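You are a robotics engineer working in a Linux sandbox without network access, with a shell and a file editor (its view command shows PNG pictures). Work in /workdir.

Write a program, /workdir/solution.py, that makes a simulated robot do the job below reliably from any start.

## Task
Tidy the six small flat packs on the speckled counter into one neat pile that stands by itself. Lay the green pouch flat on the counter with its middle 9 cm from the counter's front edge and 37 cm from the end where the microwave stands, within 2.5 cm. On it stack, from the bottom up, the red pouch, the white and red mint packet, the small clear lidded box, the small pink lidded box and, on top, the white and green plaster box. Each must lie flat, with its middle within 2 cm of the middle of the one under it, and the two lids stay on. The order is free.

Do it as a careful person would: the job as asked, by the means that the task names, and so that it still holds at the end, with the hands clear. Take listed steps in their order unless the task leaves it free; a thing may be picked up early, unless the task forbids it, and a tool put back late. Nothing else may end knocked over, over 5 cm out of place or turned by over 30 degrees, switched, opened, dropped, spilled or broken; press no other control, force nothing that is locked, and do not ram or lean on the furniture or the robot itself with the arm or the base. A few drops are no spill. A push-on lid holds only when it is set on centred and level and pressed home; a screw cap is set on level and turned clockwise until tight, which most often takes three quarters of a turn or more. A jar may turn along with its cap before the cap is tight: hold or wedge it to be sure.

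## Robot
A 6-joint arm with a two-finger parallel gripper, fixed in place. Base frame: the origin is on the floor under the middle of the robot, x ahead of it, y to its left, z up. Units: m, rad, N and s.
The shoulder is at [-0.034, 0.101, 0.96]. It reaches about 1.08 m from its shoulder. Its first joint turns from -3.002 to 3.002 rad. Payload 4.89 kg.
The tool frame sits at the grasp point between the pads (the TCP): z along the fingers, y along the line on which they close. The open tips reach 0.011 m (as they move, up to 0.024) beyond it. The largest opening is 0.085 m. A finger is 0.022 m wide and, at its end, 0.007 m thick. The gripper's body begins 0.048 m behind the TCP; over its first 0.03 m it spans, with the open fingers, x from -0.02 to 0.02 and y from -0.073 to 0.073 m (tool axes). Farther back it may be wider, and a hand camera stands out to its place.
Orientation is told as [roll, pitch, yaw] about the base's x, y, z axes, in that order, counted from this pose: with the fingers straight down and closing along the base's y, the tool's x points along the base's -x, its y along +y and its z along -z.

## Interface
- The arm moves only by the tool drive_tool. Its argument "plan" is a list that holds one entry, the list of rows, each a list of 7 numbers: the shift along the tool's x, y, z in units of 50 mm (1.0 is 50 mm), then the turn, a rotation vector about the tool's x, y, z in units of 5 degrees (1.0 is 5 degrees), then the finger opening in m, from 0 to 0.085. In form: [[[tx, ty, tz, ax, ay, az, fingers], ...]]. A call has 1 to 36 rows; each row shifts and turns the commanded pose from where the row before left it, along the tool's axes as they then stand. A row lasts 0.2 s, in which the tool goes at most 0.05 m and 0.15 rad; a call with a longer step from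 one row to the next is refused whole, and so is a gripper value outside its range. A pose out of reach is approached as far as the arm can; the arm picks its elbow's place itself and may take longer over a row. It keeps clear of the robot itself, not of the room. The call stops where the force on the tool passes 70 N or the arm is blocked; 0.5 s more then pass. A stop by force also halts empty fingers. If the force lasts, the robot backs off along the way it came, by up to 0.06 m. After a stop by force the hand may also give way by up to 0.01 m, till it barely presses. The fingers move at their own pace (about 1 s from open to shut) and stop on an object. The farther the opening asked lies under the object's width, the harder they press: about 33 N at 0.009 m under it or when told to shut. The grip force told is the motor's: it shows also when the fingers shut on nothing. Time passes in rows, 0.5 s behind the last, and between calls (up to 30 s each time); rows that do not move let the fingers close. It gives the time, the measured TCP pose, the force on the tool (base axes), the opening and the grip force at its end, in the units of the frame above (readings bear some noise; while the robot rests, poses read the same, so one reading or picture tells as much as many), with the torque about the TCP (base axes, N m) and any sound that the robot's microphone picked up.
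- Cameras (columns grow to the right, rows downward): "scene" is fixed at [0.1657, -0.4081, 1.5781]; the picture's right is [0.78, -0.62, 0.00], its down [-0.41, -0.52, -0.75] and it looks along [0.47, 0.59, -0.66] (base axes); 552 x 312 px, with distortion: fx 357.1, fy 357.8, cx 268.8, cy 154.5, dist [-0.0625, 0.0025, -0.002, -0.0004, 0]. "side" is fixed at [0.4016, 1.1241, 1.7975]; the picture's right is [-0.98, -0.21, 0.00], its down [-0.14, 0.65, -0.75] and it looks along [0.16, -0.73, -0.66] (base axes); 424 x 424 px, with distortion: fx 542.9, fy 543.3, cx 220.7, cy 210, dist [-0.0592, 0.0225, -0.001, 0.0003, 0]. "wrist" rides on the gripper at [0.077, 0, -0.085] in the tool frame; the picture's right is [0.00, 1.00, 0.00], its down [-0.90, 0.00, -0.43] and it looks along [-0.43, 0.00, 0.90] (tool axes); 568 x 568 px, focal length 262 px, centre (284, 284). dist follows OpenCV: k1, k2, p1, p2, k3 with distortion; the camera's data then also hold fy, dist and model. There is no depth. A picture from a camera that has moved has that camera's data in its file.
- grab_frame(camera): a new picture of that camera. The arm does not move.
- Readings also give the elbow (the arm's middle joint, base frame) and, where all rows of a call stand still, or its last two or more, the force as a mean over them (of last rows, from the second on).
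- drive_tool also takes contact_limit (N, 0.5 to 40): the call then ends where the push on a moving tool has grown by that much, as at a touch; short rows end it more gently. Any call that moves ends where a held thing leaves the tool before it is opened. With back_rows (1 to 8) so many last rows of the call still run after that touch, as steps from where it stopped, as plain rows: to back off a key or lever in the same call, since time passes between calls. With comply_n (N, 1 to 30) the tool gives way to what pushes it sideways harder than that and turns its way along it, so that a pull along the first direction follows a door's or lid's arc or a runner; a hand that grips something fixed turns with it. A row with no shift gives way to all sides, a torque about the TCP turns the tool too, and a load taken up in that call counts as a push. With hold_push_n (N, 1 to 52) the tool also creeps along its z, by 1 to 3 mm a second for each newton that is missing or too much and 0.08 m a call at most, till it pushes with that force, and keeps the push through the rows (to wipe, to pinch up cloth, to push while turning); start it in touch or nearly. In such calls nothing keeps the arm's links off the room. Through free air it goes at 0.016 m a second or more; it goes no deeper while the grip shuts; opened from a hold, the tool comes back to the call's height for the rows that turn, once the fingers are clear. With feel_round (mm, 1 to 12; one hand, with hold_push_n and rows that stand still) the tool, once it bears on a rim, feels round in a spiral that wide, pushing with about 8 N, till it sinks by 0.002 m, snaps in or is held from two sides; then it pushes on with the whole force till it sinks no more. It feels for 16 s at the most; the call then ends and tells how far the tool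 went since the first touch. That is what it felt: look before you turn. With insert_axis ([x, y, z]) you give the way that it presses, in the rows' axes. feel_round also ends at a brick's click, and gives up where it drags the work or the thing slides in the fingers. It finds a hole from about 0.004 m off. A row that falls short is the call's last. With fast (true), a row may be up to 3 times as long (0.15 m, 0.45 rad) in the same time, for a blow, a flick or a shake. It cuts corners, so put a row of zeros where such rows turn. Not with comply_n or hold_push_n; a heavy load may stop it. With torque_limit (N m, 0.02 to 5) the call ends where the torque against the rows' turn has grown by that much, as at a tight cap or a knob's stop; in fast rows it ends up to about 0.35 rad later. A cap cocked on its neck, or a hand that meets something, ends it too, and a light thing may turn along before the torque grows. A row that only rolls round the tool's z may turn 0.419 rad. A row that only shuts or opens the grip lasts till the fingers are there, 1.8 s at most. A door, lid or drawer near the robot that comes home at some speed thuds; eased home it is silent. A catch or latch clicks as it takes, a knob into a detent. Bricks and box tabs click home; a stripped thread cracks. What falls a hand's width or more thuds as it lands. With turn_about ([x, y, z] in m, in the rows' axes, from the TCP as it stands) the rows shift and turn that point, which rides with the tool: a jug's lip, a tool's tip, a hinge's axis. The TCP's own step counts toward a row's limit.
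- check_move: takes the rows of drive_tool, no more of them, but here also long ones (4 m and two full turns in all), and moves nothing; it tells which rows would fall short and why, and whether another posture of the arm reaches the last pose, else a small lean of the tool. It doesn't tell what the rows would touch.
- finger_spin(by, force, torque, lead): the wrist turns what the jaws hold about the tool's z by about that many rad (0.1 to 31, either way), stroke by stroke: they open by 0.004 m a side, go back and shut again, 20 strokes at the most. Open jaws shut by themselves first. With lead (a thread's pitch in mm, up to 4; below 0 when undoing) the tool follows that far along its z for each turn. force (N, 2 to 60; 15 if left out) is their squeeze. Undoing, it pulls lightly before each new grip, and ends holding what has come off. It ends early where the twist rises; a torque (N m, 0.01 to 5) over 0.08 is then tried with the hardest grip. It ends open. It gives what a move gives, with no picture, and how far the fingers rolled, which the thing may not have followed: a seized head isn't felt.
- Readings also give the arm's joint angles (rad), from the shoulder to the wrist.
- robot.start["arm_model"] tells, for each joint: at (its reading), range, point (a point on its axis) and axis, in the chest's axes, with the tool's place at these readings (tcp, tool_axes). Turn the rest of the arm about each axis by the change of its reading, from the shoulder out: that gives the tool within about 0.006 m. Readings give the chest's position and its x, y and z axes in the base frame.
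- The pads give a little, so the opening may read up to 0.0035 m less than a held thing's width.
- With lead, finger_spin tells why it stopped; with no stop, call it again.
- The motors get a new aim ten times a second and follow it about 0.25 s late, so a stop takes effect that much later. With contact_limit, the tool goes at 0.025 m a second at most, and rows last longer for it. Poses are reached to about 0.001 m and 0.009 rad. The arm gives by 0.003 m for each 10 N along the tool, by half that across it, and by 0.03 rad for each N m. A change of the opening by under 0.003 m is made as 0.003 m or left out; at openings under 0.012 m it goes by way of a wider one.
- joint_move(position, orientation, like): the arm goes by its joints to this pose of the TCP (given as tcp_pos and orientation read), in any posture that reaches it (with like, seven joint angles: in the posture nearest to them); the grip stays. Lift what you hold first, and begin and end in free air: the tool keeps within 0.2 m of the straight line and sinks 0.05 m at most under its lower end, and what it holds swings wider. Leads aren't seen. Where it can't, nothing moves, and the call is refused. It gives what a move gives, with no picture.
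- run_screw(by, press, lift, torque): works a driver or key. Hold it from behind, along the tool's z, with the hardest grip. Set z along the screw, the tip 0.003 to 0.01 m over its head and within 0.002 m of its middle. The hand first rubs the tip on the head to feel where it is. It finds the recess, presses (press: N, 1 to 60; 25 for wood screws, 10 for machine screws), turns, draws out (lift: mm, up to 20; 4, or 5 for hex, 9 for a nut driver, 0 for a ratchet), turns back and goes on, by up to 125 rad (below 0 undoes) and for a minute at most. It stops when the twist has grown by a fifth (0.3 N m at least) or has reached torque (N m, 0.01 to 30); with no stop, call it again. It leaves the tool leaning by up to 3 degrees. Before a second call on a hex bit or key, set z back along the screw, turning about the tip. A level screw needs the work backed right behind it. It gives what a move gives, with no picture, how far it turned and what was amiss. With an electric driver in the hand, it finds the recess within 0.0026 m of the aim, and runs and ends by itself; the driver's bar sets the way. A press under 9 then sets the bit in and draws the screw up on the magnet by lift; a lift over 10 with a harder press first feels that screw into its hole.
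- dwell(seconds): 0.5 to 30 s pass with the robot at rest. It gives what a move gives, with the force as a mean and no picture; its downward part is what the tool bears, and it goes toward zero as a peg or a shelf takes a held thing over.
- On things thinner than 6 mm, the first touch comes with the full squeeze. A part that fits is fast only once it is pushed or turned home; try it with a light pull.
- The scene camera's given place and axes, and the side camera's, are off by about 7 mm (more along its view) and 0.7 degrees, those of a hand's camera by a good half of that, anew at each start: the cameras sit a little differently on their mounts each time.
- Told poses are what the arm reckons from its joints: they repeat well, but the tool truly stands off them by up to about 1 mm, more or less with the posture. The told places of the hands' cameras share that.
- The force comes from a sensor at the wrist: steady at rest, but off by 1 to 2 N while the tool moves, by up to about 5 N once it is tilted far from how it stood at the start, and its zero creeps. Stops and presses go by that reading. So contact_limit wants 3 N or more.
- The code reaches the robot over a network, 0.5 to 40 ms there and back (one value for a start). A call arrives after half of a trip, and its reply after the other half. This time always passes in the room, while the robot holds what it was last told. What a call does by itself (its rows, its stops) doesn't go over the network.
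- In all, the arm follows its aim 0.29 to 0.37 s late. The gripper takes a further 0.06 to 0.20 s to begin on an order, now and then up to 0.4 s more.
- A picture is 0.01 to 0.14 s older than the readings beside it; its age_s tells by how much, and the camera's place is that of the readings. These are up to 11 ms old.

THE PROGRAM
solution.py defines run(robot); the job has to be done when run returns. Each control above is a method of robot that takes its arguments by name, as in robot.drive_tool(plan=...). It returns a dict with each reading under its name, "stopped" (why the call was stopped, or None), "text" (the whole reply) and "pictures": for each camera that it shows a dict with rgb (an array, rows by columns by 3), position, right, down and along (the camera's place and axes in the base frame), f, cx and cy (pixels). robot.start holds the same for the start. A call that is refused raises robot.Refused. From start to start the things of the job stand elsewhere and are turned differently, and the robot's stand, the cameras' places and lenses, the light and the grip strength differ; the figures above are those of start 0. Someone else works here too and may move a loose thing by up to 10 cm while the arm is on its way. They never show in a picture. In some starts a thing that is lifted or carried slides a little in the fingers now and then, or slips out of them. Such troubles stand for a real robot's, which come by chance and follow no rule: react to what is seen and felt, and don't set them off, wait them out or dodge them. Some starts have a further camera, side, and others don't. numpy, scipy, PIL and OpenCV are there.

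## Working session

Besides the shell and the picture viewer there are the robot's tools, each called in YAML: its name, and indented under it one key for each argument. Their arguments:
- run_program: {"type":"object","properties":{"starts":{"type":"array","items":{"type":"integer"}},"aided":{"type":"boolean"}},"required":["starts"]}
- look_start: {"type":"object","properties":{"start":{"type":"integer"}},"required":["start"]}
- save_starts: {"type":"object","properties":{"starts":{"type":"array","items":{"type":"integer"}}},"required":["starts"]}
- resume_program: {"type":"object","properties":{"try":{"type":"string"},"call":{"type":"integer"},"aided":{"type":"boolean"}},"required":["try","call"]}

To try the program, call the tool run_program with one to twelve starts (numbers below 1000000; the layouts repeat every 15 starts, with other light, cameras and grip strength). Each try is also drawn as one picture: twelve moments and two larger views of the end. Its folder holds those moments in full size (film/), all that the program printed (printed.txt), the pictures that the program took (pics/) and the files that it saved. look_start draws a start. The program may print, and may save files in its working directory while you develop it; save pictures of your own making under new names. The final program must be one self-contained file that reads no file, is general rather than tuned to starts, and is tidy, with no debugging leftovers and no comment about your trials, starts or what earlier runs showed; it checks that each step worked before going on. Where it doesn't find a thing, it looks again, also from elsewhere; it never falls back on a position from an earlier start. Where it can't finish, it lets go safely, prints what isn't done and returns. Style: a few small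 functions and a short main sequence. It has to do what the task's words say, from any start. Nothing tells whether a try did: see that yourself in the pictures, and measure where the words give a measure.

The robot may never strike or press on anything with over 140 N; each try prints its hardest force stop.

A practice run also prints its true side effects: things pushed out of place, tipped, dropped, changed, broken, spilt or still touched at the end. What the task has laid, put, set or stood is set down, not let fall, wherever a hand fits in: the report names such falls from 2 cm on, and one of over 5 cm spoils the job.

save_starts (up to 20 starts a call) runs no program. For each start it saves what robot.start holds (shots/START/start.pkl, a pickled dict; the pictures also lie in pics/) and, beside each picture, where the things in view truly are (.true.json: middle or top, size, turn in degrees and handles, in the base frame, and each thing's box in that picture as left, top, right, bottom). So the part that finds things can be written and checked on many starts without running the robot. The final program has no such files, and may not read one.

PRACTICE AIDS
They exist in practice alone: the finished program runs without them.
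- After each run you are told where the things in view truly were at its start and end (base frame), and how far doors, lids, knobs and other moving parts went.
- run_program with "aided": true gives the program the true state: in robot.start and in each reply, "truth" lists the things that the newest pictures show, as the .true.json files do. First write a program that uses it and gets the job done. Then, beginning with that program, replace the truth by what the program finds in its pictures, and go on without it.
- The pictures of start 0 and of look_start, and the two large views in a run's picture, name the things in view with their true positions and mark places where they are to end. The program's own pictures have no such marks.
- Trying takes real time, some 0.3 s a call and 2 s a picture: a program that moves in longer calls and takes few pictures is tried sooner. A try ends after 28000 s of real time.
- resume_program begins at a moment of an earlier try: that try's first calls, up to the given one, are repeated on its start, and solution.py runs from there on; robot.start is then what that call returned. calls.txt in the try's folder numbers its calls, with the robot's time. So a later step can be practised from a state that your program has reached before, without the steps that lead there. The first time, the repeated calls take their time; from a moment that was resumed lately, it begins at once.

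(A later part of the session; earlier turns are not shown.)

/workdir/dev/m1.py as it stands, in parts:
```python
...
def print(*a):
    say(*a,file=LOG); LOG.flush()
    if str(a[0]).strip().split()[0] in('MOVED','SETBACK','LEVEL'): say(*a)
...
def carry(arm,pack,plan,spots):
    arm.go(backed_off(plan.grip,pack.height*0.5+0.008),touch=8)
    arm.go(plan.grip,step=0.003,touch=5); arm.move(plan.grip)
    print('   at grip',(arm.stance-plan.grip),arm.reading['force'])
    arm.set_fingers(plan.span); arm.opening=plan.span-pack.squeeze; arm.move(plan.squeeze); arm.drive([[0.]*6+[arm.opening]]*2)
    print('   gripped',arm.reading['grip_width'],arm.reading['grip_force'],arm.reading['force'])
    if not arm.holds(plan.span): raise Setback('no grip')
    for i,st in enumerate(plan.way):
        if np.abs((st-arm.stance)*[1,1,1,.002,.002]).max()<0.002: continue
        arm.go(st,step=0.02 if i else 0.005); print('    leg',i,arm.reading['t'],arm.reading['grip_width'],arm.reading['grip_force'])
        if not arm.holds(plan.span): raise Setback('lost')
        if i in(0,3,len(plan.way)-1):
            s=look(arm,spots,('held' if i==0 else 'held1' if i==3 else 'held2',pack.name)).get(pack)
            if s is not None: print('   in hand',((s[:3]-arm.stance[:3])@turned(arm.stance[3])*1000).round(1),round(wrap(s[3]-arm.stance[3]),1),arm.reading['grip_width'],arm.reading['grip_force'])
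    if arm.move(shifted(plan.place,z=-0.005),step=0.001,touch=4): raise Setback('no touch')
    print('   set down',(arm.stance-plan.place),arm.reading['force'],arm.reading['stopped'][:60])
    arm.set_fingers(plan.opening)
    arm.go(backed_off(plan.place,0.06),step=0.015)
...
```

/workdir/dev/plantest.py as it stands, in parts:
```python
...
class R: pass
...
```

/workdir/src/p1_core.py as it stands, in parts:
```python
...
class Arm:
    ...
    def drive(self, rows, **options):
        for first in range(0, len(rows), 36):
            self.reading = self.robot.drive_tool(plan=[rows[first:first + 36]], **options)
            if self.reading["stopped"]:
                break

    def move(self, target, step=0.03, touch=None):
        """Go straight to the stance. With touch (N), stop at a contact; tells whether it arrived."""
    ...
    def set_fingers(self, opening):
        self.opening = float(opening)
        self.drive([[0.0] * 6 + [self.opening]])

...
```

run_program:
  starts: [0,2,3,4,5,6]
  aided: true

```text
start 0: the program ran to its end; ended at 303 s after 235 calls; force stops 0; side effects: none; picture: runs/011_start0/film.png
truly, at the start (base frame, m): kelp pouch middle [0.661, 0.512, 0.853], turned 180.0 degrees; chilli pouch middle [0.653, 0.357, 0.853], turned 180.0 degrees; mint packet middle [0.596, 0.11, 0.854], turned 90.0 degrees; food box middle [0.62, -0.07, 0.864], turned 180.0 degrees; food box middle [0.62, -0.2, 0.861], turned 180.0 degrees; food box lid middle [0.62, -0.07, 0.882], turned 180.0 degrees; plaster box middle [0.741, 0.013, 0.859], turned 45.0 degrees; food box lid middle [0.62, -0.2, 0.876], turned 180.0 degrees; microwave door middle [0.746, 0.386, 1.001], turned to 0.0 degrees (shut 0.0, open 100.0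)
truly, at the end (base frame, m): kelp pouch middle [0.631, 0.23, 0.853], turned -90.0 degrees; chilli pouch middle [0.632, 0.229, 0.86], turned -90.0 degrees; mint packet middle [0.632, 0.229, 0.868], turned 90.0 degrees; food box middle [0.633, 0.229, 0.886], turned 180.0 degrees; food box middle [0.632, 0.229, 0.919], turned 180.0 degrees; food box lid middle [0.633, 0.229, 0.904], turned 180.0 degrees; plaster box middle [0.632, 0.229, 0.947], turned 0.0 degrees; food box lid middle [0.632, 0.229, 0.934], turned 180.0 degrees; microwave time dial middle [0.721, 0.141, 1.007], turned to -0.0 degrees (shut 0.0, open 330.0); microwave stop button middle [0.73, 0.163, 0.899], slid to -0.0 (shut 0.0, open 0.002); microwave door middle [0.746, 0.386, 1.001], turned to 0.0 degrees (shut 0.0, open 100.0); microwave start button middle [0.73, 0.119, 0.899], slid to -0.0 (shut 0.0, open 0.002); counter second drawer middle [0.745, 0.15, 0.724], slid to 0.0 (shut 0.0, open 0.37); air fryer temperature dial middle [0.816, -0.095, 1.08], turned to 0.0 degrees (shut 0.0, open 270.0); microwave turntable middle [0.927, 0.377, 0.898], turned to 0.0 degrees (shut 0.0, open 90.0); counter first drawer middle [0.745, 0.45, 0.724], slid to 0.0 (shut 0.0, open 0.37)
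truly, parts that move: microwave door turns from 0 (shut) to 100 (open) degrees: 0 at the start, 0 to 0 on the way, 0 at the end; microwave turntable turns from 0 (shut) to 90 (open) degrees: 0 at the start, 0 to 0 on the way, 0 at the end; microwave time dial turns from 0 (shut) to 330 (open) degrees: -0 at the start, -0 to -0 on the way, -0 at the end; counter first drawer slides from 0 (shut) to 370 (open) mm: 0 at the start, 0 to 0 on the way, 0 at the end; microwave stop button slides from 0 (shut) to 2 (open) mm: -0 at the start, -0 to -0 on the way, -0 at the end; kimchi fridge dial turns from 0 (shut) to 90 (open) degrees: 0 at the start, 0 to 0 on the way, 0 at the end; microwave start button slides from 0 (shut) to 2 (open) mm: -0 at the start, -0 to -0 on the way, -0 at the end; counter second drawer slides from 0 (shut) to 370 (open) mm: 0 at the start, 0 to 0 on the way, 0 at the end
LEVEL 6

start 2: the program ran to its end; ended at 310 s after 243 calls; force stops 0; side effects: none; picture: runs/011_start2/film.png
truly, at the start (base frame, m): kelp pouch middle [0.596, 0.494, 0.853], turned -180.0 degrees; kitchen counter top [0.638, -0.6, 0.85], turned -90.0 degrees; chilli pouch middle [0.602, 0.359, 0.853], turned -180.0 degrees; mint packet middle [0.642, 0.014, 0.854], turned 90.0 degrees; food box middle [0.62, -0.07, 0.864], turned -180.0 degrees; food box middle [0.62, -0.2, 0.861], turned -180.0 degrees; food box lid middle [0.62, -0.07, 0.882], turned -180.0 degrees; plaster box middle [0.671, 0.131, 0.859], turned 93.0 degrees; food box lid middle [0.62, -0.2, 0.876], turned -180.0 degrees; toaster cancel button middle [0.603, -0.355, 0.888], slid to -0.0 (shut 0.0, open 0.002); toaster browning dial middle [0.6, -0.415, 0.888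], turned to 100.0 degrees (shut 0.0, open 250.0); toaster lever middle [0.709, -0.385, 0.976], slid to -0.0 (shut 0.0, open 0.076)
truly, at the end (base frame, m): kelp pouch middle [0.631, 0.23, 0.853], turned -90.0 degrees; kitchen counter top [0.638, -0.6, 0.85], turned -90.0 degrees; chilli pouch middle [0.631, 0.231, 0.86], turned -90.0 degrees; mint packet middle [0.631, 0.231, 0.868], turned 90.0 degrees; food box middle [0.632, 0.23, 0.886], turned -180.0 degrees; food box middle [0.633, 0.231, 0.919], turned -180.0 degrees; food box lid middle [0.632, 0.23, 0.904], turned -180.0 degrees; plaster box middle [0.632, 0.23, 0.947], turned 90.0 degrees; food box lid middle [0.633, 0.231, 0.934], turned -180.0 degrees; microwave time dial middle [0.721, 0.142, 1.007], turned to -0.0 degrees (shut 0.0, open 330.0); microwave stop button middle [0.73, 0.164, 0.899], slid to -0.0 (shut 0.0, open 0.002); microwave door middle [0.746, 0.386, 1.001], turned to 0.0 degrees (shut 0.0, open 100.0); microwave start button middle [0.73, 0.12, 0.899], slid to -0.0 (shut 0.0, open 0.002); counter second drawer middle [0.745, 0.15, 0.724], slid to 0.0 (shut 0.0, open 0.37); air fryer temperature dial middle [0.816, -0.095, 1.08], turned to 0.0 degrees (shut 0.0, open 270.0); microwave turntable middle [0.926, 0.378, 0.898], turned to 0.0 degrees (shut 0.0, open 90.0)
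truly, parts that move: toaster cancel button slides from 0 (shut) to 2 (open) mm: -0 at the start, -0 to -0 on the way, -0 at the end; toaster browning dial turns from 0 (shut) to 250 (open) degrees: 100 at the start, 100 to 100 on the way, 100 at the end; toaster lever slides from 0 (shut) to 76 (open) mm: -0 at the start, -0 to -0 on the way, -0 at the end; air fryer timer dial turns from 0 (shut) to 270 (open) degrees: 0 at the start, 0 to 0 on the way, 0 at the end; air fryer temperature dial turns from 0 (shut) to 270 (open) degrees: 0 at the start, 0 to 0 on the way, 0 at the end; air fryer basket slides from 0 (shut) to 195 (open) mm: 0 at the start, 0 to 0 on the way, 0 at the end; microwave time dial turns from 0 (shut) to 330 (open) degrees: -0 at the start, -0 to -0 on the way, -0 at the end; microwave start button slides from 0 (shut) to 2 (open) mm: -0 at the start, -0 to -0 on the way, -0 at the end
LEVEL 6

start 3: the program ran to its end; ended at 325 s after 242 calls; force stops 0; side effects: none; picture: runs/011_start3/film.png
truly, at the start (base frame, m): kelp pouch middle [0.659, 0.459, 0.853], turned 180.0 degrees; kitchen counter top [0.638, -0.65, 0.85], turned -90.0 degrees; chilli pouch middle [0.636, 0.323, 0.853], turned 180.0 degrees; mint packet middle [0.597, -0.025, 0.854], turned 90.0 degrees; food box middle [0.62, -0.12, 0.864], turned 180.0 degrees; food box middle [0.62, -0.25, 0.861], turned 180.0 degrees; food box lid middle [0.62, -0.12, 0.882], turned 180.0 degrees; plaster box middle [0.742, -0.1, 0.859], turned 35.0 degrees; food box lid middle [0.62, -0.25, 0.876], turned 180.0 degrees; microwave door middle [0.746, 0.336, 1.001], turned to 0.0 degrees (shut 0.0, open 100.0)
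truly, at the end (base frame, m): kelp pouch middle [0.631, 0.179, 0.853], turned -90.0 degrees; kitchen counter top [0.638, -0.65, 0.85], turned -90.0 degrees; chilli pouch middle [0.633, 0.18, 0.86], turned -90.0 degrees; mint packet middle [0.632, 0.18, 0.868], turned 90.0 degrees; food box middle [0.631, 0.179, 0.886], turned 180.0 degrees; food box middle [0.632, 0.18, 0.919], turned 180.0 degrees; food box lid middle [0.631, 0.179, 0.904], turned 180.0 degrees; plaster box middle [0.632, 0.179, 0.947], turned 90.0 degrees; food box lid middle [0.632, 0.18, 0.934], turned 180.0 degrees; microwave time dial middle [0.721, 0.091, 1.007], turned to -0.0 degrees (shut 0.0, open 330.0); microwave stop button middle [0.73, 0.113, 0.899], slid to -0.0 (shut 0.0, open 0.002); microwave door middle [0.746, 0.336, 1.001], turned to 0.0 degrees (shut 0.0, open 100.0); microwave start button middle [0.73, 0.069, 0.899], slid to -0.0 (shut 0.0, open 0.002); counter second drawer middle [0.745, 0.1, 0.724], slid to 0.0 (shut 0.0, open 0.37); air fryer temperature dial middle [0.816, -0.145, 1.08], turned to 0.0 degrees (shut 0.0, open 270.0); microwave turntable middle [0.927, 0.327, 0.898], turned to 0.0 degrees (shut 0.0, open 90.0)
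truly, parts that move: microwave door turns from 0 (shut) to 100 (open) degrees: 0 at the start, 0 to 0 on the way, 0 at the end; microwave time dial turns from 0 (shut) to 330 (open) degrees: -0 at the start, -0 to -0 on the way, -0 at the end; microwave stop button slides from 0 (shut) to 2 (open) mm: -0 at the start, -0 to -0 on the way, -0 at the end; microwave turntable turns from 0 (shut) to 90 (open) degrees: 0 at the start, 0 to 0 on the way, 0 at the end; counter first drawer slides from 0 (shut) to 370 (open) mm: 0 at the start, 0 to 0 on the way, 0 at the end; microwave start button slides from 0 (shut) to 2 (open) mm: -0 at the start, -0 to -0 on the way, -0 at the end; kimchi fridge dial turns from 0 (shut) to 90 (open) degrees: 0 at the start, 0 to 0 on the way, 0 at the end; counter second drawer slides from 0 (shut) to 370 (open) mm: 0 at the start, 0 to 0 on the way, 0 at the end
LEVEL 6

start 4: the program ran to its end; ended at 412 s after 330 calls; force stops 0; side effects: none; picture: runs/011_start4/film.png
truly, at the start (base frame, m): kelp pouch middle [0.705, 0.549, 0.853], turned 180.0 degrees; kitchen counter top [0.738, -0.6, 0.85], turned -90.0 degrees; chilli pouch middle [0.718, 0.402, 0.853], turned 180.0 degrees; mint packet middle [0.684, 0.11, 0.854], turned 90.0 degrees; food box middle [0.72, -0.07, 0.864], turned 180.0 degrees; food box middle [0.72, -0.2, 0.861], turned 180.0 degrees; food box lid middle [0.72, -0.07, 0.882], turned 180.0 degrees; plaster box middle [0.851, -0.012, 0.859], turned -107.0 degrees; food box lid middle [0.72, -0.2, 0.876], turned 180.0 degrees; air fryer temperature dial middle [0.916, -0.095, 1.08], turned to 0.0 degrees (shut 0.0, open 270.0); microwave time dial middle [0.821, 0.141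, 1.007], turned to -0.0 degrees (shut 0.0, open 330.0); air fryer timer dial middle [0.916, -0.185, 1.08], turned to 0.0 degrees (shut 0.0, open 270.0); microwave start button middle [0.83, 0.119, 0.899], slid to -0.0 (shut 0.0, open 0.002); microwave stop button middle [0.83, 0.163, 0.899], slid to -0.0 (shut 0.0, open 0.002); toaster cancel button middle [0.703, -0.355, 0.888], slid to -0.0 (shut 0.0, open 0.002); toaster lever middle [0.809, -0.385, 0.976], slid to -0.0 (shut 0.0, open 0.076)
truly, at the end (base frame, m): kelp pouch middle [0.732, 0.23, 0.853], turned -90.0 degrees; chilli pouch middle [0.732, 0.23, 0.86], turned -90.0 degrees; mint packet middle [0.732, 0.23, 0.868], turned 90.0 degrees; food box middle [0.732, 0.229, 0.886], turned -180.0 degrees; food box middle [0.732, 0.229, 0.919], turned -180.0 degrees; food box lid middle [0.732, 0.229, 0.904], turned -180.0 degrees; plaster box middle [0.732, 0.23, 0.947], turned -90.0 degrees; food box lid middle [0.732, 0.229, 0.934], turned -180.0 degrees; microwave time dial middle [0.821, 0.141, 1.007], turned to -0.0 degrees (shut 0.0, open 330.0); microwave stop button middle [0.83, 0.163, 0.899], slid to -0.0 (shut 0.0, open 0.002); microwave door middle [0.846, 0.386, 1.001], turned to 0.0 degrees (shut 0.0, open 100.0); microwave start button middle [0.83, 0.119, 0.899], slid to -0.0 (shut 0.0, open 0.002); counter second drawer middle [0.845, 0.15, 0.724], slid to 0.0 (shut 0.0, open 0.37); air fryer temperature dial middle [0.916, -0.095, 1.08], turned to 0.0 degrees (shut 0.0, open 270.0); microwave turntable middle [1.027, 0.377, 0.898], turned to 0.0 degrees (shut 0.0, open 90.0); counter first drawer middle [0.845, 0.45, 0.724], slid to 0.0 (shut 0.0, open 0.37)
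truly, parts that move: air fryer temperature dial turns from 0 (shut) to 270 (open) degrees: 0 at the start, 0 to 0 on the way, 0 at the end; microwave time dial turns from 0 (shut) to 330 (open) degrees: -0 at the start, -0 to -0 on the way, -0 at the end; air fryer timer dial turns from 0 (shut) to 270 (open) degrees: 0 at the start, 0 to 0 on the way, 0 at the end; microwave start button slides from 0 (shut) to 2 (open) mm: -0 at the start, -0 to -0 on the way, -0 at the end; microwave stop button slides from 0 (shut) to 2 (open) mm: -0 at the start, -0 to -0 on the way, -0 at the end; toaster cancel button slides from 0 (shut) to 2 (open) mm: -0 at the start, -0 to -0 on the way, -0 at the end; toaster lever slides from 0 (shut) to 76 (open) mm: -0 at the start, -0 to -0 on the way, -0 at the end; air fryer basket slides from 0 (shut) to 195 (open) mm: 0 at the start, 0 to 0 on the way, 0 at the end
SETBACK a move ended early (stopped in row 4: the held thing left the tool; the commanded pose is now the measured one) t: 63.6 [  0.0557  -0.0503   0.0344 -90.       5.    ] 0.0663
   MOVED green pouch [  0.056  -0.051   0.    -90.   ] [  0.096  -0.08    0.    -90.   ] ('hover', 'green pouch') 92.3
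SETBACK a move ended early (stopped in row 2: the held thing left the tool; the commanded pose is now the measured one) t: 110.1 [  0.0961  -0.0788   0.0236 -90.       5.    ] 0.0679
SETBACK a move ended early (stopped in row 3: the held thing left the tool; the commanded pose is now the measured one) t: 206.3 [ 0.0661 -0.2401  0.0352 -0.      5.    ] 0.0659
   MOVED red pouch [  0.068  -0.198   0.    -90.   ] [ 0.067 -0.238  0.     1.   ] ('setback', 'red pouch') 209.6
LEVEL 6

start 5: the program ran to its end; ended at 294 s after 233 calls; force stops 0; side effects: none; picture: runs/011_start5/film.png
truly, at the start (base frame, m): kelp pouch middle [0.72, 0.495, 0.853], turned -180.0 degrees; chilli pouch middle [0.747, 0.356, 0.853], turned -180.0 degrees; mint packet middle [0.826, -0.163, 0.854], turned 90.0 degrees; food box middle [0.72, -0.12, 0.864], turned -180.0 degrees; food box middle [0.72, -0.25, 0.861], turned -180.0 degrees; food box lid middle [0.72, -0.12, 0.882], turned -180.0 degrees; plaster box middle [0.877, -0.053, 0.859], turned -27.0 degrees; food box lid middle [0.72, -0.25, 0.876], turned -180.0 degrees; microwave time dial middle [0.821, 0.092, 1.007], turned to -0.0 degrees (shut 0.0, open 330.0); microwave start button middle [0.83, 0.07, 0.899], slid to -0.0 (shut 0.0, open 0.002); air fryer temperature dial middle [0.916, -0.145, 1.08], turned to 0.0 degrees (shut 0.0, open 270.0); microwave stop button middle [0.83, 0.114, 0.899], slid to -0.0 (shut 0.0, open 0.002); air fryer timer dial middle [0.916, -0.235, 1.08], turned to 0.0 degrees (shut 0.0, open 270.0); toaster cancel button middle [0.703, -0.405, 0.888], slid to -0.0 (shut 0.0, open 0.002); toaster lever middle [0.809, -0.435, 0.976], slid to -0.0 (shut 0.0,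 open 0.076)
truly, at the end (base frame, m): kelp pouch middle [0.732, 0.18, 0.853], turned -90.0 degrees; kitchen counter top [0.738, -0.65, 0.85], turned -90.0 degrees; chilli pouch middle [0.733, 0.179, 0.86], turned -90.0 degrees; mint packet middle [0.734, 0.181, 0.868], turned 90.0 degrees; food box middle [0.732, 0.18, 0.886], turned -180.0 degrees; food box middle [0.733, 0.181, 0.919], turned -180.0 degrees; food box lid middle [0.732, 0.18, 0.904], turned -180.0 degrees; plaster box middle [0.733, 0.18, 0.947], turned -90.0 degrees; food box lid middle [0.733, 0.181, 0.934], turned -180.0 degrees; microwave time dial middle [0.821, 0.092, 1.007], turned to -0.0 degrees (shut 0.0, open 330.0); microwave stop button middle [0.83, 0.114, 0.899], slid to -0.0 (shut 0.0, open 0.002); microwave door middle [0.846, 0.336, 1.001], turned to 0.0 degrees (shut 0.0, open 100.0); microwave start button middle [0.83, 0.07, 0.899], slid to -0.0 (shut 0.0, open 0.002); counter second drawer middle [0.845, 0.1, 0.724], slid to 0.0 (shut 0.0, open 0.37); air fryer temperature dial middle [0.916, -0.145, 1.08], turned to 0.0 degrees (shut 0.0, open 270.0); microwave turntable middle [1.026, 0.328, 0.898], turned to 0.0 degrees (shut 0.0, open 90.0)
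truly, parts that move: microwave time dial turns from 0 (shut) to 330 (open) degrees: -0 at the start, -0 to -0 on the way, -0 at the end; microwave start button slides from 0 (shut) to 2 (open) mm: -0 at the start, -0 to -0 on the way, -0 at the end; air fryer temperature dial turns from 0 (shut) to 270 (open) degrees: 0 at the start, 0 to 0 on the way, 0 at the end; microwave stop button slides from 0 (shut) to 2 (open) mm: -0 at the start, -0 to -0 on the way, -0 at the end; air fryer timer dial turns from 0 (shut) to 270 (open) degrees: 0 at the start, 0 to 0 on the way, 0 at the end; toaster cancel button slides from 0 (shut) to 2 (open) mm: -0 at the start, -0 to -0 on the way, -0 at the end; toaster lever slides from 0 (shut) to 76 (open) mm: -0 at the start, -0 to -0 on the way, -0 at the end; air fryer basket slides from 0 (shut) to 195 (open) mm: 0 at the start, 0 to 0 on the way, 0 at the end
LEVEL 6

start 6: the program ran to its end; ended at 278 s after 221 calls; force stops 0; side effects: none; picture: runs/011_start6/film.png
truly, at the start (base frame, m): kelp pouch middle [0.634, 0.545, 0.853], turned 180.0 degrees; chilli pouch middle [0.647, 0.361, 0.853], turned 180.0 degrees; mint packet middle [0.622, 0.122, 0.854], turned 90.0 degrees; food box middle [0.62, -0.07, 0.864], turned 180.0 degrees; food box middle [0.62, -0.2, 0.861], turned 180.0 degrees; food box lid middle [0.62, -0.07, 0.882], turned 180.0 degrees; plaster box middle [0.779, -0.116, 0.859], turned 62.0 degrees; food box lid middle [0.62, -0.2, 0.876], turned 180.0 degrees
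truly, at the end (base frame, m): kelp pouch middle [0.632, 0.23, 0.853], turned -90.0 degrees; chilli pouch middle [0.631, 0.23, 0.86], turned -90.0 degrees; mint packet middle [0.631, 0.229, 0.868], turned 90.0 degrees; food box middle [0.632, 0.23, 0.886], turned -180.0 degrees; food box middle [0.632, 0.23, 0.919], turned -180.0 degrees; food box lid middle [0.632, 0.23, 0.904], turned -180.0 degrees; plaster box middle [0.631, 0.23, 0.947], turned 90.0 degrees; food box lid middle [0.632, 0.23, 0.934], turned -180.0 degrees; microwave time dial middle [0.721, 0.141, 1.007], turned to -0.0 degrees (shut 0.0, open 330.0); microwave stop button middle [0.73, 0.163, 0.899], slid to -0.0 (shut 0.0, open 0.002); microwave door middle [0.746, 0.386, 1.001], turned to 0.0 degrees (shut 0.0, open 100.0); microwave start button middle [0.73, 0.119, 0.899], slid to -0.0 (shut 0.0, open 0.002); counter second drawer middle [0.745, 0.15, 0.724], slid to 0.0 (shut 0.0, open 0.37); air fryer temperature dial middle [0.816, -0.095, 1.08], turned to 0.0 degrees (shut 0.0, open 270.0); microwave turntable middle [0.927, 0.377, 0.898], turned to 0.0 degrees (shut 0.0, open 90.0); counter first drawer middle [0.745, 0.45, 0.724], slid to 0.0 (shut 0.0, open 0.37)
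truly, parts that move: microwave door turns from 0 (shut) to 100 (open) degrees: 0 at the start, 0 to 0 on the way, 0 at the end; microwave time dial turns from 0 (shut) to 330 (open) degrees: -0 at the start, -0 to -0 on the way, -0 at the end; microwave turntable turns from 0 (shut) to 90 (open) degrees: 0 at the start, 0 to 0 on the way, 0 at the end; microwave stop button slides from 0 (shut) to 2 (open) mm: -0 at the start, -0 to -0 on the way, -0 at the end; counter first drawer slides from 0 (shut) to 370 (open) mm: 0 at the start, 0 to 0 on the way, 0 at the end; microwave start button slides from 0 (shut) to 2 (open) mm: -0 at the start, -0 to -0 on the way, -0 at the end; kimchi fridge dial turns from 0 (shut) to 90 (open) degrees: 0 at the start, 0 to 0 on the way, 0 at the end; counter second drawer slides from 0 (shut) to 370 (open) mm: 0 at the start, 0 to 0 on the way, 0 at the end
LEVEL 6
```

```bash
cd /workdir && cat runs/011_start4/log.txt | head -90; grep -h -E "gripped|set down" runs/011_start[02356]/log.txt | cut -c1-110 | head -64
```

```text
green pouch [  0.055  -0.051   0.    -90.   ] Carry [  0.055   -0.0449   0.0763 -90.       5.    ] t 43.4
green pouch [  0.055  -0.051   0.    -90.   ] Carry [  0.055   -0.0449   0.0763 -90.       5.    ] t 50.9
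   at grip [ 0.     -0.0005  0.0002  0.      0.    ] [-0.4, -0.3, 0.2]
   gripped 0.0706 4.1 [-0.6, -0.4, -0.2]
SETBACK a move ended early (stopped in row 4: the held thing left the tool; the commanded pose is now the measured one) t: 63.6 [  0.0557  -0.0503   0.0344 -90.       5.    ] 0.0663
green pouch [  0.056  -0.051   0.    -90.   ] Carry [  0.056   -0.0449   0.0763 -90.       5.    ] t 84.7
   MOVED green pouch [  0.056  -0.051   0.    -90.   ] [  0.096  -0.08    0.    -90.   ] ('hover', 'green pouch') 92.3
green pouch [  0.096  -0.08    0.    -90.   ] Carry [  0.096   -0.0739   0.0763 -90.       5.    ] t 92.3
green pouch [  0.096  -0.08    0.    -90.   ] Carry [  0.096   -0.0739   0.0763 -90.       5.    ] t 98.2
   at grip [-0.0004 -0.0002 -0.0001  0.      0.    ] [-0.3, 0.3, 0.1]
   gripped 0.0628 12.2 [-0.4, 0.2, 2.1]
SETBACK a move ended early (stopped in row 2: the held thing left the tool; the commanded pose is now the measured one) t: 110.1 [  0.0961  -0.0788   0.0236 -90.       5.    ] 0.0679
green pouch [  0.096  -0.08    0.    -90.   ] Carry [  0.096   -0.0739   0.0763 -90.       5.    ] t 133.8
green pouch [  0.096  -0.08    0.    -90.   ] Carry [  0.096   -0.0739   0.0763 -90.       5.    ] t 143.8
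   at grip [0.0003 0.0003 0.0003 0.     0.    ] [0.0, -0.9, 0.5]
   gripped 0.0667 7.4 [-0.5, 0.0, 1.4]
    leg 0 156.8 0.0675 2.4
   in hand [  0.9  -0.4 -19.4] 0.0 0.0675 4.1
    leg 1 159.3 0.0675 3.4
    leg 2 163.0 0.0675 3.6
    leg 3 165.4 0.0675 4.0
   in hand [  1.4   0.  -19.4] 0.0 0.0675 3.8
    leg 5 168.5 0.0675 4.6
   in hand [  0.9  -0.6 -19.5] 0.0 0.0675 4.3
   set down [ 0.0003 -0.0003 -0.0005 -0.      0.    ] [-0.7, 0.2, -0.3] stopped in row 20: the force on the tool changed by as much 
   placed [ 0. -0.  0.  0.]
red pouch [  0.068  -0.198   0.    -90.   ] Carry [  0.068   -0.1919   0.0763 -90.       5.    ] t 177.9
red pouch [  0.068  -0.198   0.    -90.   ] Carry [  0.068   -0.1919   0.0763 -90.       5.    ] t 186.4
   at grip [ 0.0002  0.0002 -0.0001  0.      0.    ] [-0.6, 0.1, 0.4]
   gripped 0.0683 6.8 [0.2, -0.4, -0.1]
    leg 0 200.2 0.0679 4.1
   in hand [  1.2   0.3 -20.1] 0.0 0.0679 4.0
    leg 2 204.9 0.0679 3.7
SETBACK a move ended early (stopped in row 3: the held thing left the tool; the commanded pose is now the measured one) t: 206.3 [ 0.0661 -0.2401  0.0352 -0.      5.    ] 0.0659
   MOVED red pouch [  0.068  -0.198   0.    -90.   ] [ 0.067 -0.238  0.     1.   ] ('setback', 'red pouch') 209.6
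red pouch [ 0.067 -0.238  0.     1.   ] Carry [ 0.0609 -0.2381  0.0763  1.      5.    ] t 225.1
red pouch [ 0.067 -0.238  0.     1.   ] Carry [ 0.0609 -0.2381  0.0763  1.      5.    ] t 231.2
   at grip [ 0.0001 -0.0004 -0.0001  0.      0.    ] [-0.6, 0.1, -0.3]
   gripped 0.0671 4.8 [-0.6, 0.0, -0.5]
    leg 0 243.2 0.0671 3.8
   in hand [  0.    0.3 -19. ] 0.0 0.0671 4.4
    leg 2 245.1 0.0671 4.3
    leg 3 246.0 0.0671 4.8
   in hand [ -0.1  -0.2 -19. ] 0.0 0.0671 4.5
    leg 4 247.8 0.0671 4.2
    leg 5 249.9 0.0671 4.3
   in hand [  0.3  -0.4 -18.8] 0.0 0.0671 4.1
   set down [ 0.0005 -0.     -0.0005 -0.      0.    ] [-0.4, 0.2, 1.0] stopped in row 20: the force on the tool changed by as much 
   placed [ 0.    -0.    -0.001  0.   ]
mint packet [ 0.034 -0.49   0.     0.   ] Carry [ 0.0276 -0.49    0.0806  0.      5.    ] t 259.2
mint packet [ 0.034 -0.49   0.     0.   ] Carry [ 0.0276 -0.49    0.0806  0.      5.    ] t 265.7
   at grip [-0.0004 -0.0003  0.     -0.      0.    ] [-0.9, -0.2, -0.1]
   gripped 0.0601 19.8 [-0.9, -0.4, -0.4]
    leg 0 278.5 0.0601 19.8
   in hand [  0.7   0.4 -21.1] 0.0 0.0601 19.9
    leg 5 281.6 0.0601 19.8
   in hand [  0.3   0.1 -20.9] 0.0 0.0601 19.5
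   set down [ 0.0001 -0.0004 -0.001  -0.      0.    ] [-0.2, 0.3, 1.5] stopped in row 20: the force on the tool changed by as much 
   placed [ 0. -0.  0.  0.]
clear box [ 0.07 -0.67  0.    0.  ] Carry [ 0.064  -0.67    0.0953  0.      5.    ] t 290.8
clear box [ 0.07 -0.67  0.    0.  ] Carry [ 0.064  -0.67    0.0953  0.      5.    ] t 298.5
   at grip [ 0.0001  0.0003  0.0005 -0.      0.    ] [-0.5, -0.2, -0.5]
   gripped 0.078 19.8 [0.0, 0.0, -0.2]
    leg 0 311.8 0.078 19.6
   in hand [  0.8  -0.2 -35.4] 0.0 0.078 19.6
    leg 3 315.2 0.078 19.9
   in hand [  0.3   0.  -36.1] 0.0 0.078 19.6
    leg 5 318.2 0.078 19.4
   in hand [  1.   -0.1 -35.9] 0.0 0.078 19.4
   set down [ 0.0005 -0.0011 -0.0011 -0.      0.    ] [-0.2, -0.4, 1.4] stopped in row 21: the force on the tool changed by as much 
   placed [ 0.    -0.001  0.     0.   ]
pink box [ 0.07 -0.8   0.    0.  ] Carry [ 0.0639 -0.8     0.0909  0.      5.    ] t 327.5
pink box [ 0.07 -0.8   0.    0.  ] Carry [ 0.0639 -0.8     0.0909  0.      5.    ] t 335.9
   at grip [-0.     -0.0001 -0.0006 -0.      0.    ] [-0.5, -0.7, 0.1]
   gripped 0.0729 19.1 [-0.3, 0.0, 0.3]
    leg 0 349.0 0.0729 19.3
   in hand [  1.2   0.3 -31. ] 0.0 0.0729 19.3
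    leg 3 353.8 0.0729 19.1
   in hand [  0.5   0.5 -30.6] 0.0 0.0729 19.4
    leg 4 356.0 0.0729 19.4
    leg 5 358.1 0.0729 19.4
   in hand [  0.7  -0.2 -30.3] 0.0 0.0729 19.2
   set down [ 0.0007 -0.001  -0.0015 -0.      0.    ] [-0.6, -0.1, 1.7] stopped in row 21: the force on the tool changed by as much 
   placed [ 0.    -0.001  0.     0.   ]
plaster box [  0.201  -0.612   0.    -17.   ] Carry [  0.1948  -0.6101   0.0826 -17.       5.    ] t 367.6
plaster box [  0.201  -0.612   0.    -17.   ] Carry [  0.1948  -0.6101   0.0826 -17.       5.    ] t 375.3
   at grip [-0.0003 -0.0001  0.0004 -0.      0.    ] [-0.7, -0.5, -0.2]
   gripped 0.0597 10.6 [-0.6, -0.4, 0.5]
    leg 0 387.3 0.0597 11.2
   in hand [  1.6  -0.1 -23. ] 0.0 0.0597 11.3
   gripped 0.0677 3.5 [-1.2, -0.5, -0.1]
   set down [ 0.      0.0005 -0.0002 -0.      0.    ] [-0.1, 0.5, 0.0] stopped in row 20: the force on the too
   gripped 0.068 3.5 [-0.5, 0.5, 1.4]
   set down [ 0.0003 -0.0003 -0.0014 -0.      0.    ] [-0.6, 0.8, 0.7] stopped in row 20: the force on the too
   gripped 0.06 17.8 [-0.3, 0.9, 0.7]
   set down [-0.0003 -0.0005 -0.0015 -0.      0.    ] [0.1, 0.5, 1.6] stopped in row 20: the force on the tool
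   gripped 0.078 17.2 [-0.8, 1.1, 0.3]
   set down [ 0.0011 -0.0002 -0.0012 -0.      0.    ] [-0.2, 0.6, 1.1] stopped in row 21: the force on the too
   gripped 0.0728 17.0 [-1.1, 0.6, 0.4]
   set down [-0.0001  0.0001 -0.0006 -0.      0.    ] [-1.0, 1.4, 1.8] stopped in row 20: the force on the too
   gripped 0.074 11.5 [-1.0, 1.0, -0.3]
   set down [-0.0003 -0.0003 -0.0006 -0.      0.    ] [-0.2, 0.5, 1.6] stopped in row 20: the force on the too
   gripped 0.0717 13.4 [-0.1, -0.1, 0.3]
   set down [ 0.      0.0002  0.0008 -0.      0.    ] [-0.1, -0.3, 0.6] stopped in row 30: the force on the to
   gripped 0.0701 8.3 [0.3, 0.2, 0.6]
   set down [-0.0005 -0.0003  0.     -0.      0.    ] [0.3, -0.1, 1.4] stopped in row 24: the force on the too
   gripped 0.0602 19.1 [0.0, -0.2, 0.1]
   set down [-0.     -0.0004 -0.0016 -0.      0.    ] [0.4, -0.1, 2.0] stopped in row 35: the force on the too
   gripped 0.0781 19.5 [0.2, -0.3, -0.3]
   set down [ 0.0002  0.0005 -0.0016 -0.      0.    ] [0.1, -0.4, 1.6] stopped in row 21: the force on the too
   gripped 0.073 18.5 [0.5, -0.4, -0.2]
   set down [ 0.0009  0.0005 -0.0012 -0.      0.    ] [0.1, -0.4, 1.3] stopped in row 19: the force on the too
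   gripped 0.0592 13.1 [0.0, 0.1, -0.3]
   set down [-0.0001 -0.0002 -0.0002 -0.      0.    ] [0.2, -0.2, 1.4] stopped in row 18: the force on the too
   gripped 0.0679 3.5 [-0.5, -0.2, 0.3]
   set down [-0.0004 -0.0006 -0.0011 -0.      0.    ] [0.5, 0.2, 0.0] stopped in row 20: the force on the tool
   gripped 0.0679 3.7 [-0.1, -0.1, -0.1]
   set down [ 0.0008  0.0008 -0.0011 -0.      0.    ] [-0.2, -0.3, 1.4] stopped in row 20: the force on the to
   gripped 0.0601 18.1 [0.7, 0.0, 0.3]
   set down [-0.     -0.     -0.0022 -0.      0.    ] [0.3, -0.4, 1.6] stopped in row 35: the force on the too
   gripped 0.078 18.2 [0.2, -0.1, 0.2]
   set down [-0.0005 -0.0005 -0.0017 -0.      0.    ] [0.6, -0.3, 1.2] stopped in row 22: the force on the too
   gripped 0.0729 18.5 [0.0, 0.5, -0.2]
   set down [-0.      0.0004 -0.0008 -0.      0.    ] [0.1, 0.0, 1.6] stopped in row 20: the force on the tool
   gripped 0.0593 10.0 [-0.1, 0.0, 0.0]
   set down [ 0.0005 -0.0005 -0.0005 -0.      0.    ] [-0.1, 0.7, 2.4] stopped in row 20: the force on the too
   gripped 0.0676 4.0 [0.3, 0.1, -0.5]
   set down [ 0.     -0.0001 -0.0001 -0.      0.    ] [0.9, 0.1, 0.6] stopped in row 21: the force on the tool
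   gripped 0.0668 4.7 [0.5, 0.2, 0.9]
   set down [-0.0001 -0.0007  0.0055 -0.      0.    ] [0.6, -0.3, 2.6] stopped in row 13: the force on the too
   gripped 0.0601 19.5 [1.3, 0.1, -0.9]
   set down [ 0.0021  0.0011 -0.0015 -0.      0.    ] [0.7, 0.7, 1.9] stopped in row 35: the force on the tool
   gripped 0.078 20.0 [1.6, 0.2, -0.5]
   set down [ 0.0002 -0.0002 -0.0017 -0.      0.    ] [0.7, 0.7, 1.9] stopped in row 21: the force on the tool
   gripped 0.0728 19.6 [1.4, 0.3, -0.6]
   set down [ 0.0005  0.0007 -0.0004 -0.      0.    ] [1.3, 0.4, 1.4] stopped in row 21: the force on the tool
   gripped 0.0588 18.8 [0.8, 0.2, -0.5]
   set down [ 0.0005  0.0003 -0.0006 -0.      0.    ] [1.4, 0.4, 1.5] stopped in row 21: the force on the tool
   gripped 0.068 4.0 [-0.3, -0.2, 0.5]
   set down [ 0.0008  0.0005 -0.0005 -0.      0.    ] [0.0, 0.1, 0.9] stopped in row 19: the force on the tool
   gripped 0.068 3.8 [-0.5, 0.3, 0.4]
   set down [-0.0004 -0.     -0.0012 -0.      0.    ] [-0.3, 0.5, 0.4] stopped in row 21: the force on the too
   gripped 0.0601 15.4 [0.0, 0.1, 0.2]
   set down [-0.0009 -0.0005 -0.0004 -0.      0.    ] [-0.4, 0.2, 1.9] stopped in row 19: the force on the too
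   gripped 0.0779 16.4 [-0.4, 0.1, 0.5]
   set down [ 0.0002 -0.     -0.0011 -0.      0.    ] [-0.3, -0.3, 1.6] stopped in row 21: the force on the to
   gripped 0.0729 15.7 [0.5, 0.5, -0.3]
   set down [ 0.0003 -0.0006 -0.0006 -0.      0.    ] [0.3, 0.6, 1.9] stopped in row 19: the force on the tool
   gripped 0.0591 14.5 [-0.1, 0.6, -0.7]
   set down [-0.0005  0.0003 -0.0003 -0.      0.    ] [-0.1, 0.0, 0.5] stopped in row 19: the force on the too
```

```bash
cd /workdir && python - <<'E'
m=open('dev/m1.py').read()
m=m.replace("arm.set_fingers(plan.span); arm.opening=plan.span-pack.squeeze; arm.move(plan.squeeze); arm.drive([[0.]*6+[arm.opening]]*2)",
"""arm.set_fingers(plan.span); rd=lambda:(arm.reading['t'],arm.reading['grip_width'],arm.reading['grip_force'],arm.reading['force'][2]); R=[rd()]
    arm.opening=plan.span-pack.squeeze; arm.move(plan.squeeze); R.append(rd())
    for k in range(4 if pack.squeeze>0.006 else 1): arm.drive([[0.]*6+[arm.opening]]); R.append(rd())
    print('   settle',R)""")
open('dev/m1.py','w').write(m)
E
cat src/p1_core.py src/p3_plan.py dev/m1.py > solution.py; sed -n 1,12p runs/011_start4/calls.txt | cut -c1-200; ls runs/011_start4; du -sh runs; df -h /workdir | tail -1
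```

```text
1 1.5 s drive_tool
2 2.4 s drive_tool
3 2.4 s grab_frame
4 3.5 s drive_tool
5 4.4 s drive_tool
6 4.4 s grab_frame
7 6.0 s drive_tool
8 6.8 s drive_tool
9 6.9 s grab_frame
10 9.4 s drive_tool
11 10.3 s drive_tool
12 10.3 s grab_frame
calls.txt
film
film.png
log.txt
pics
printed.txt
shots.pkl
solution.py
719M	runs
/dev/vda        252G  2.1G   80G   3% /
```

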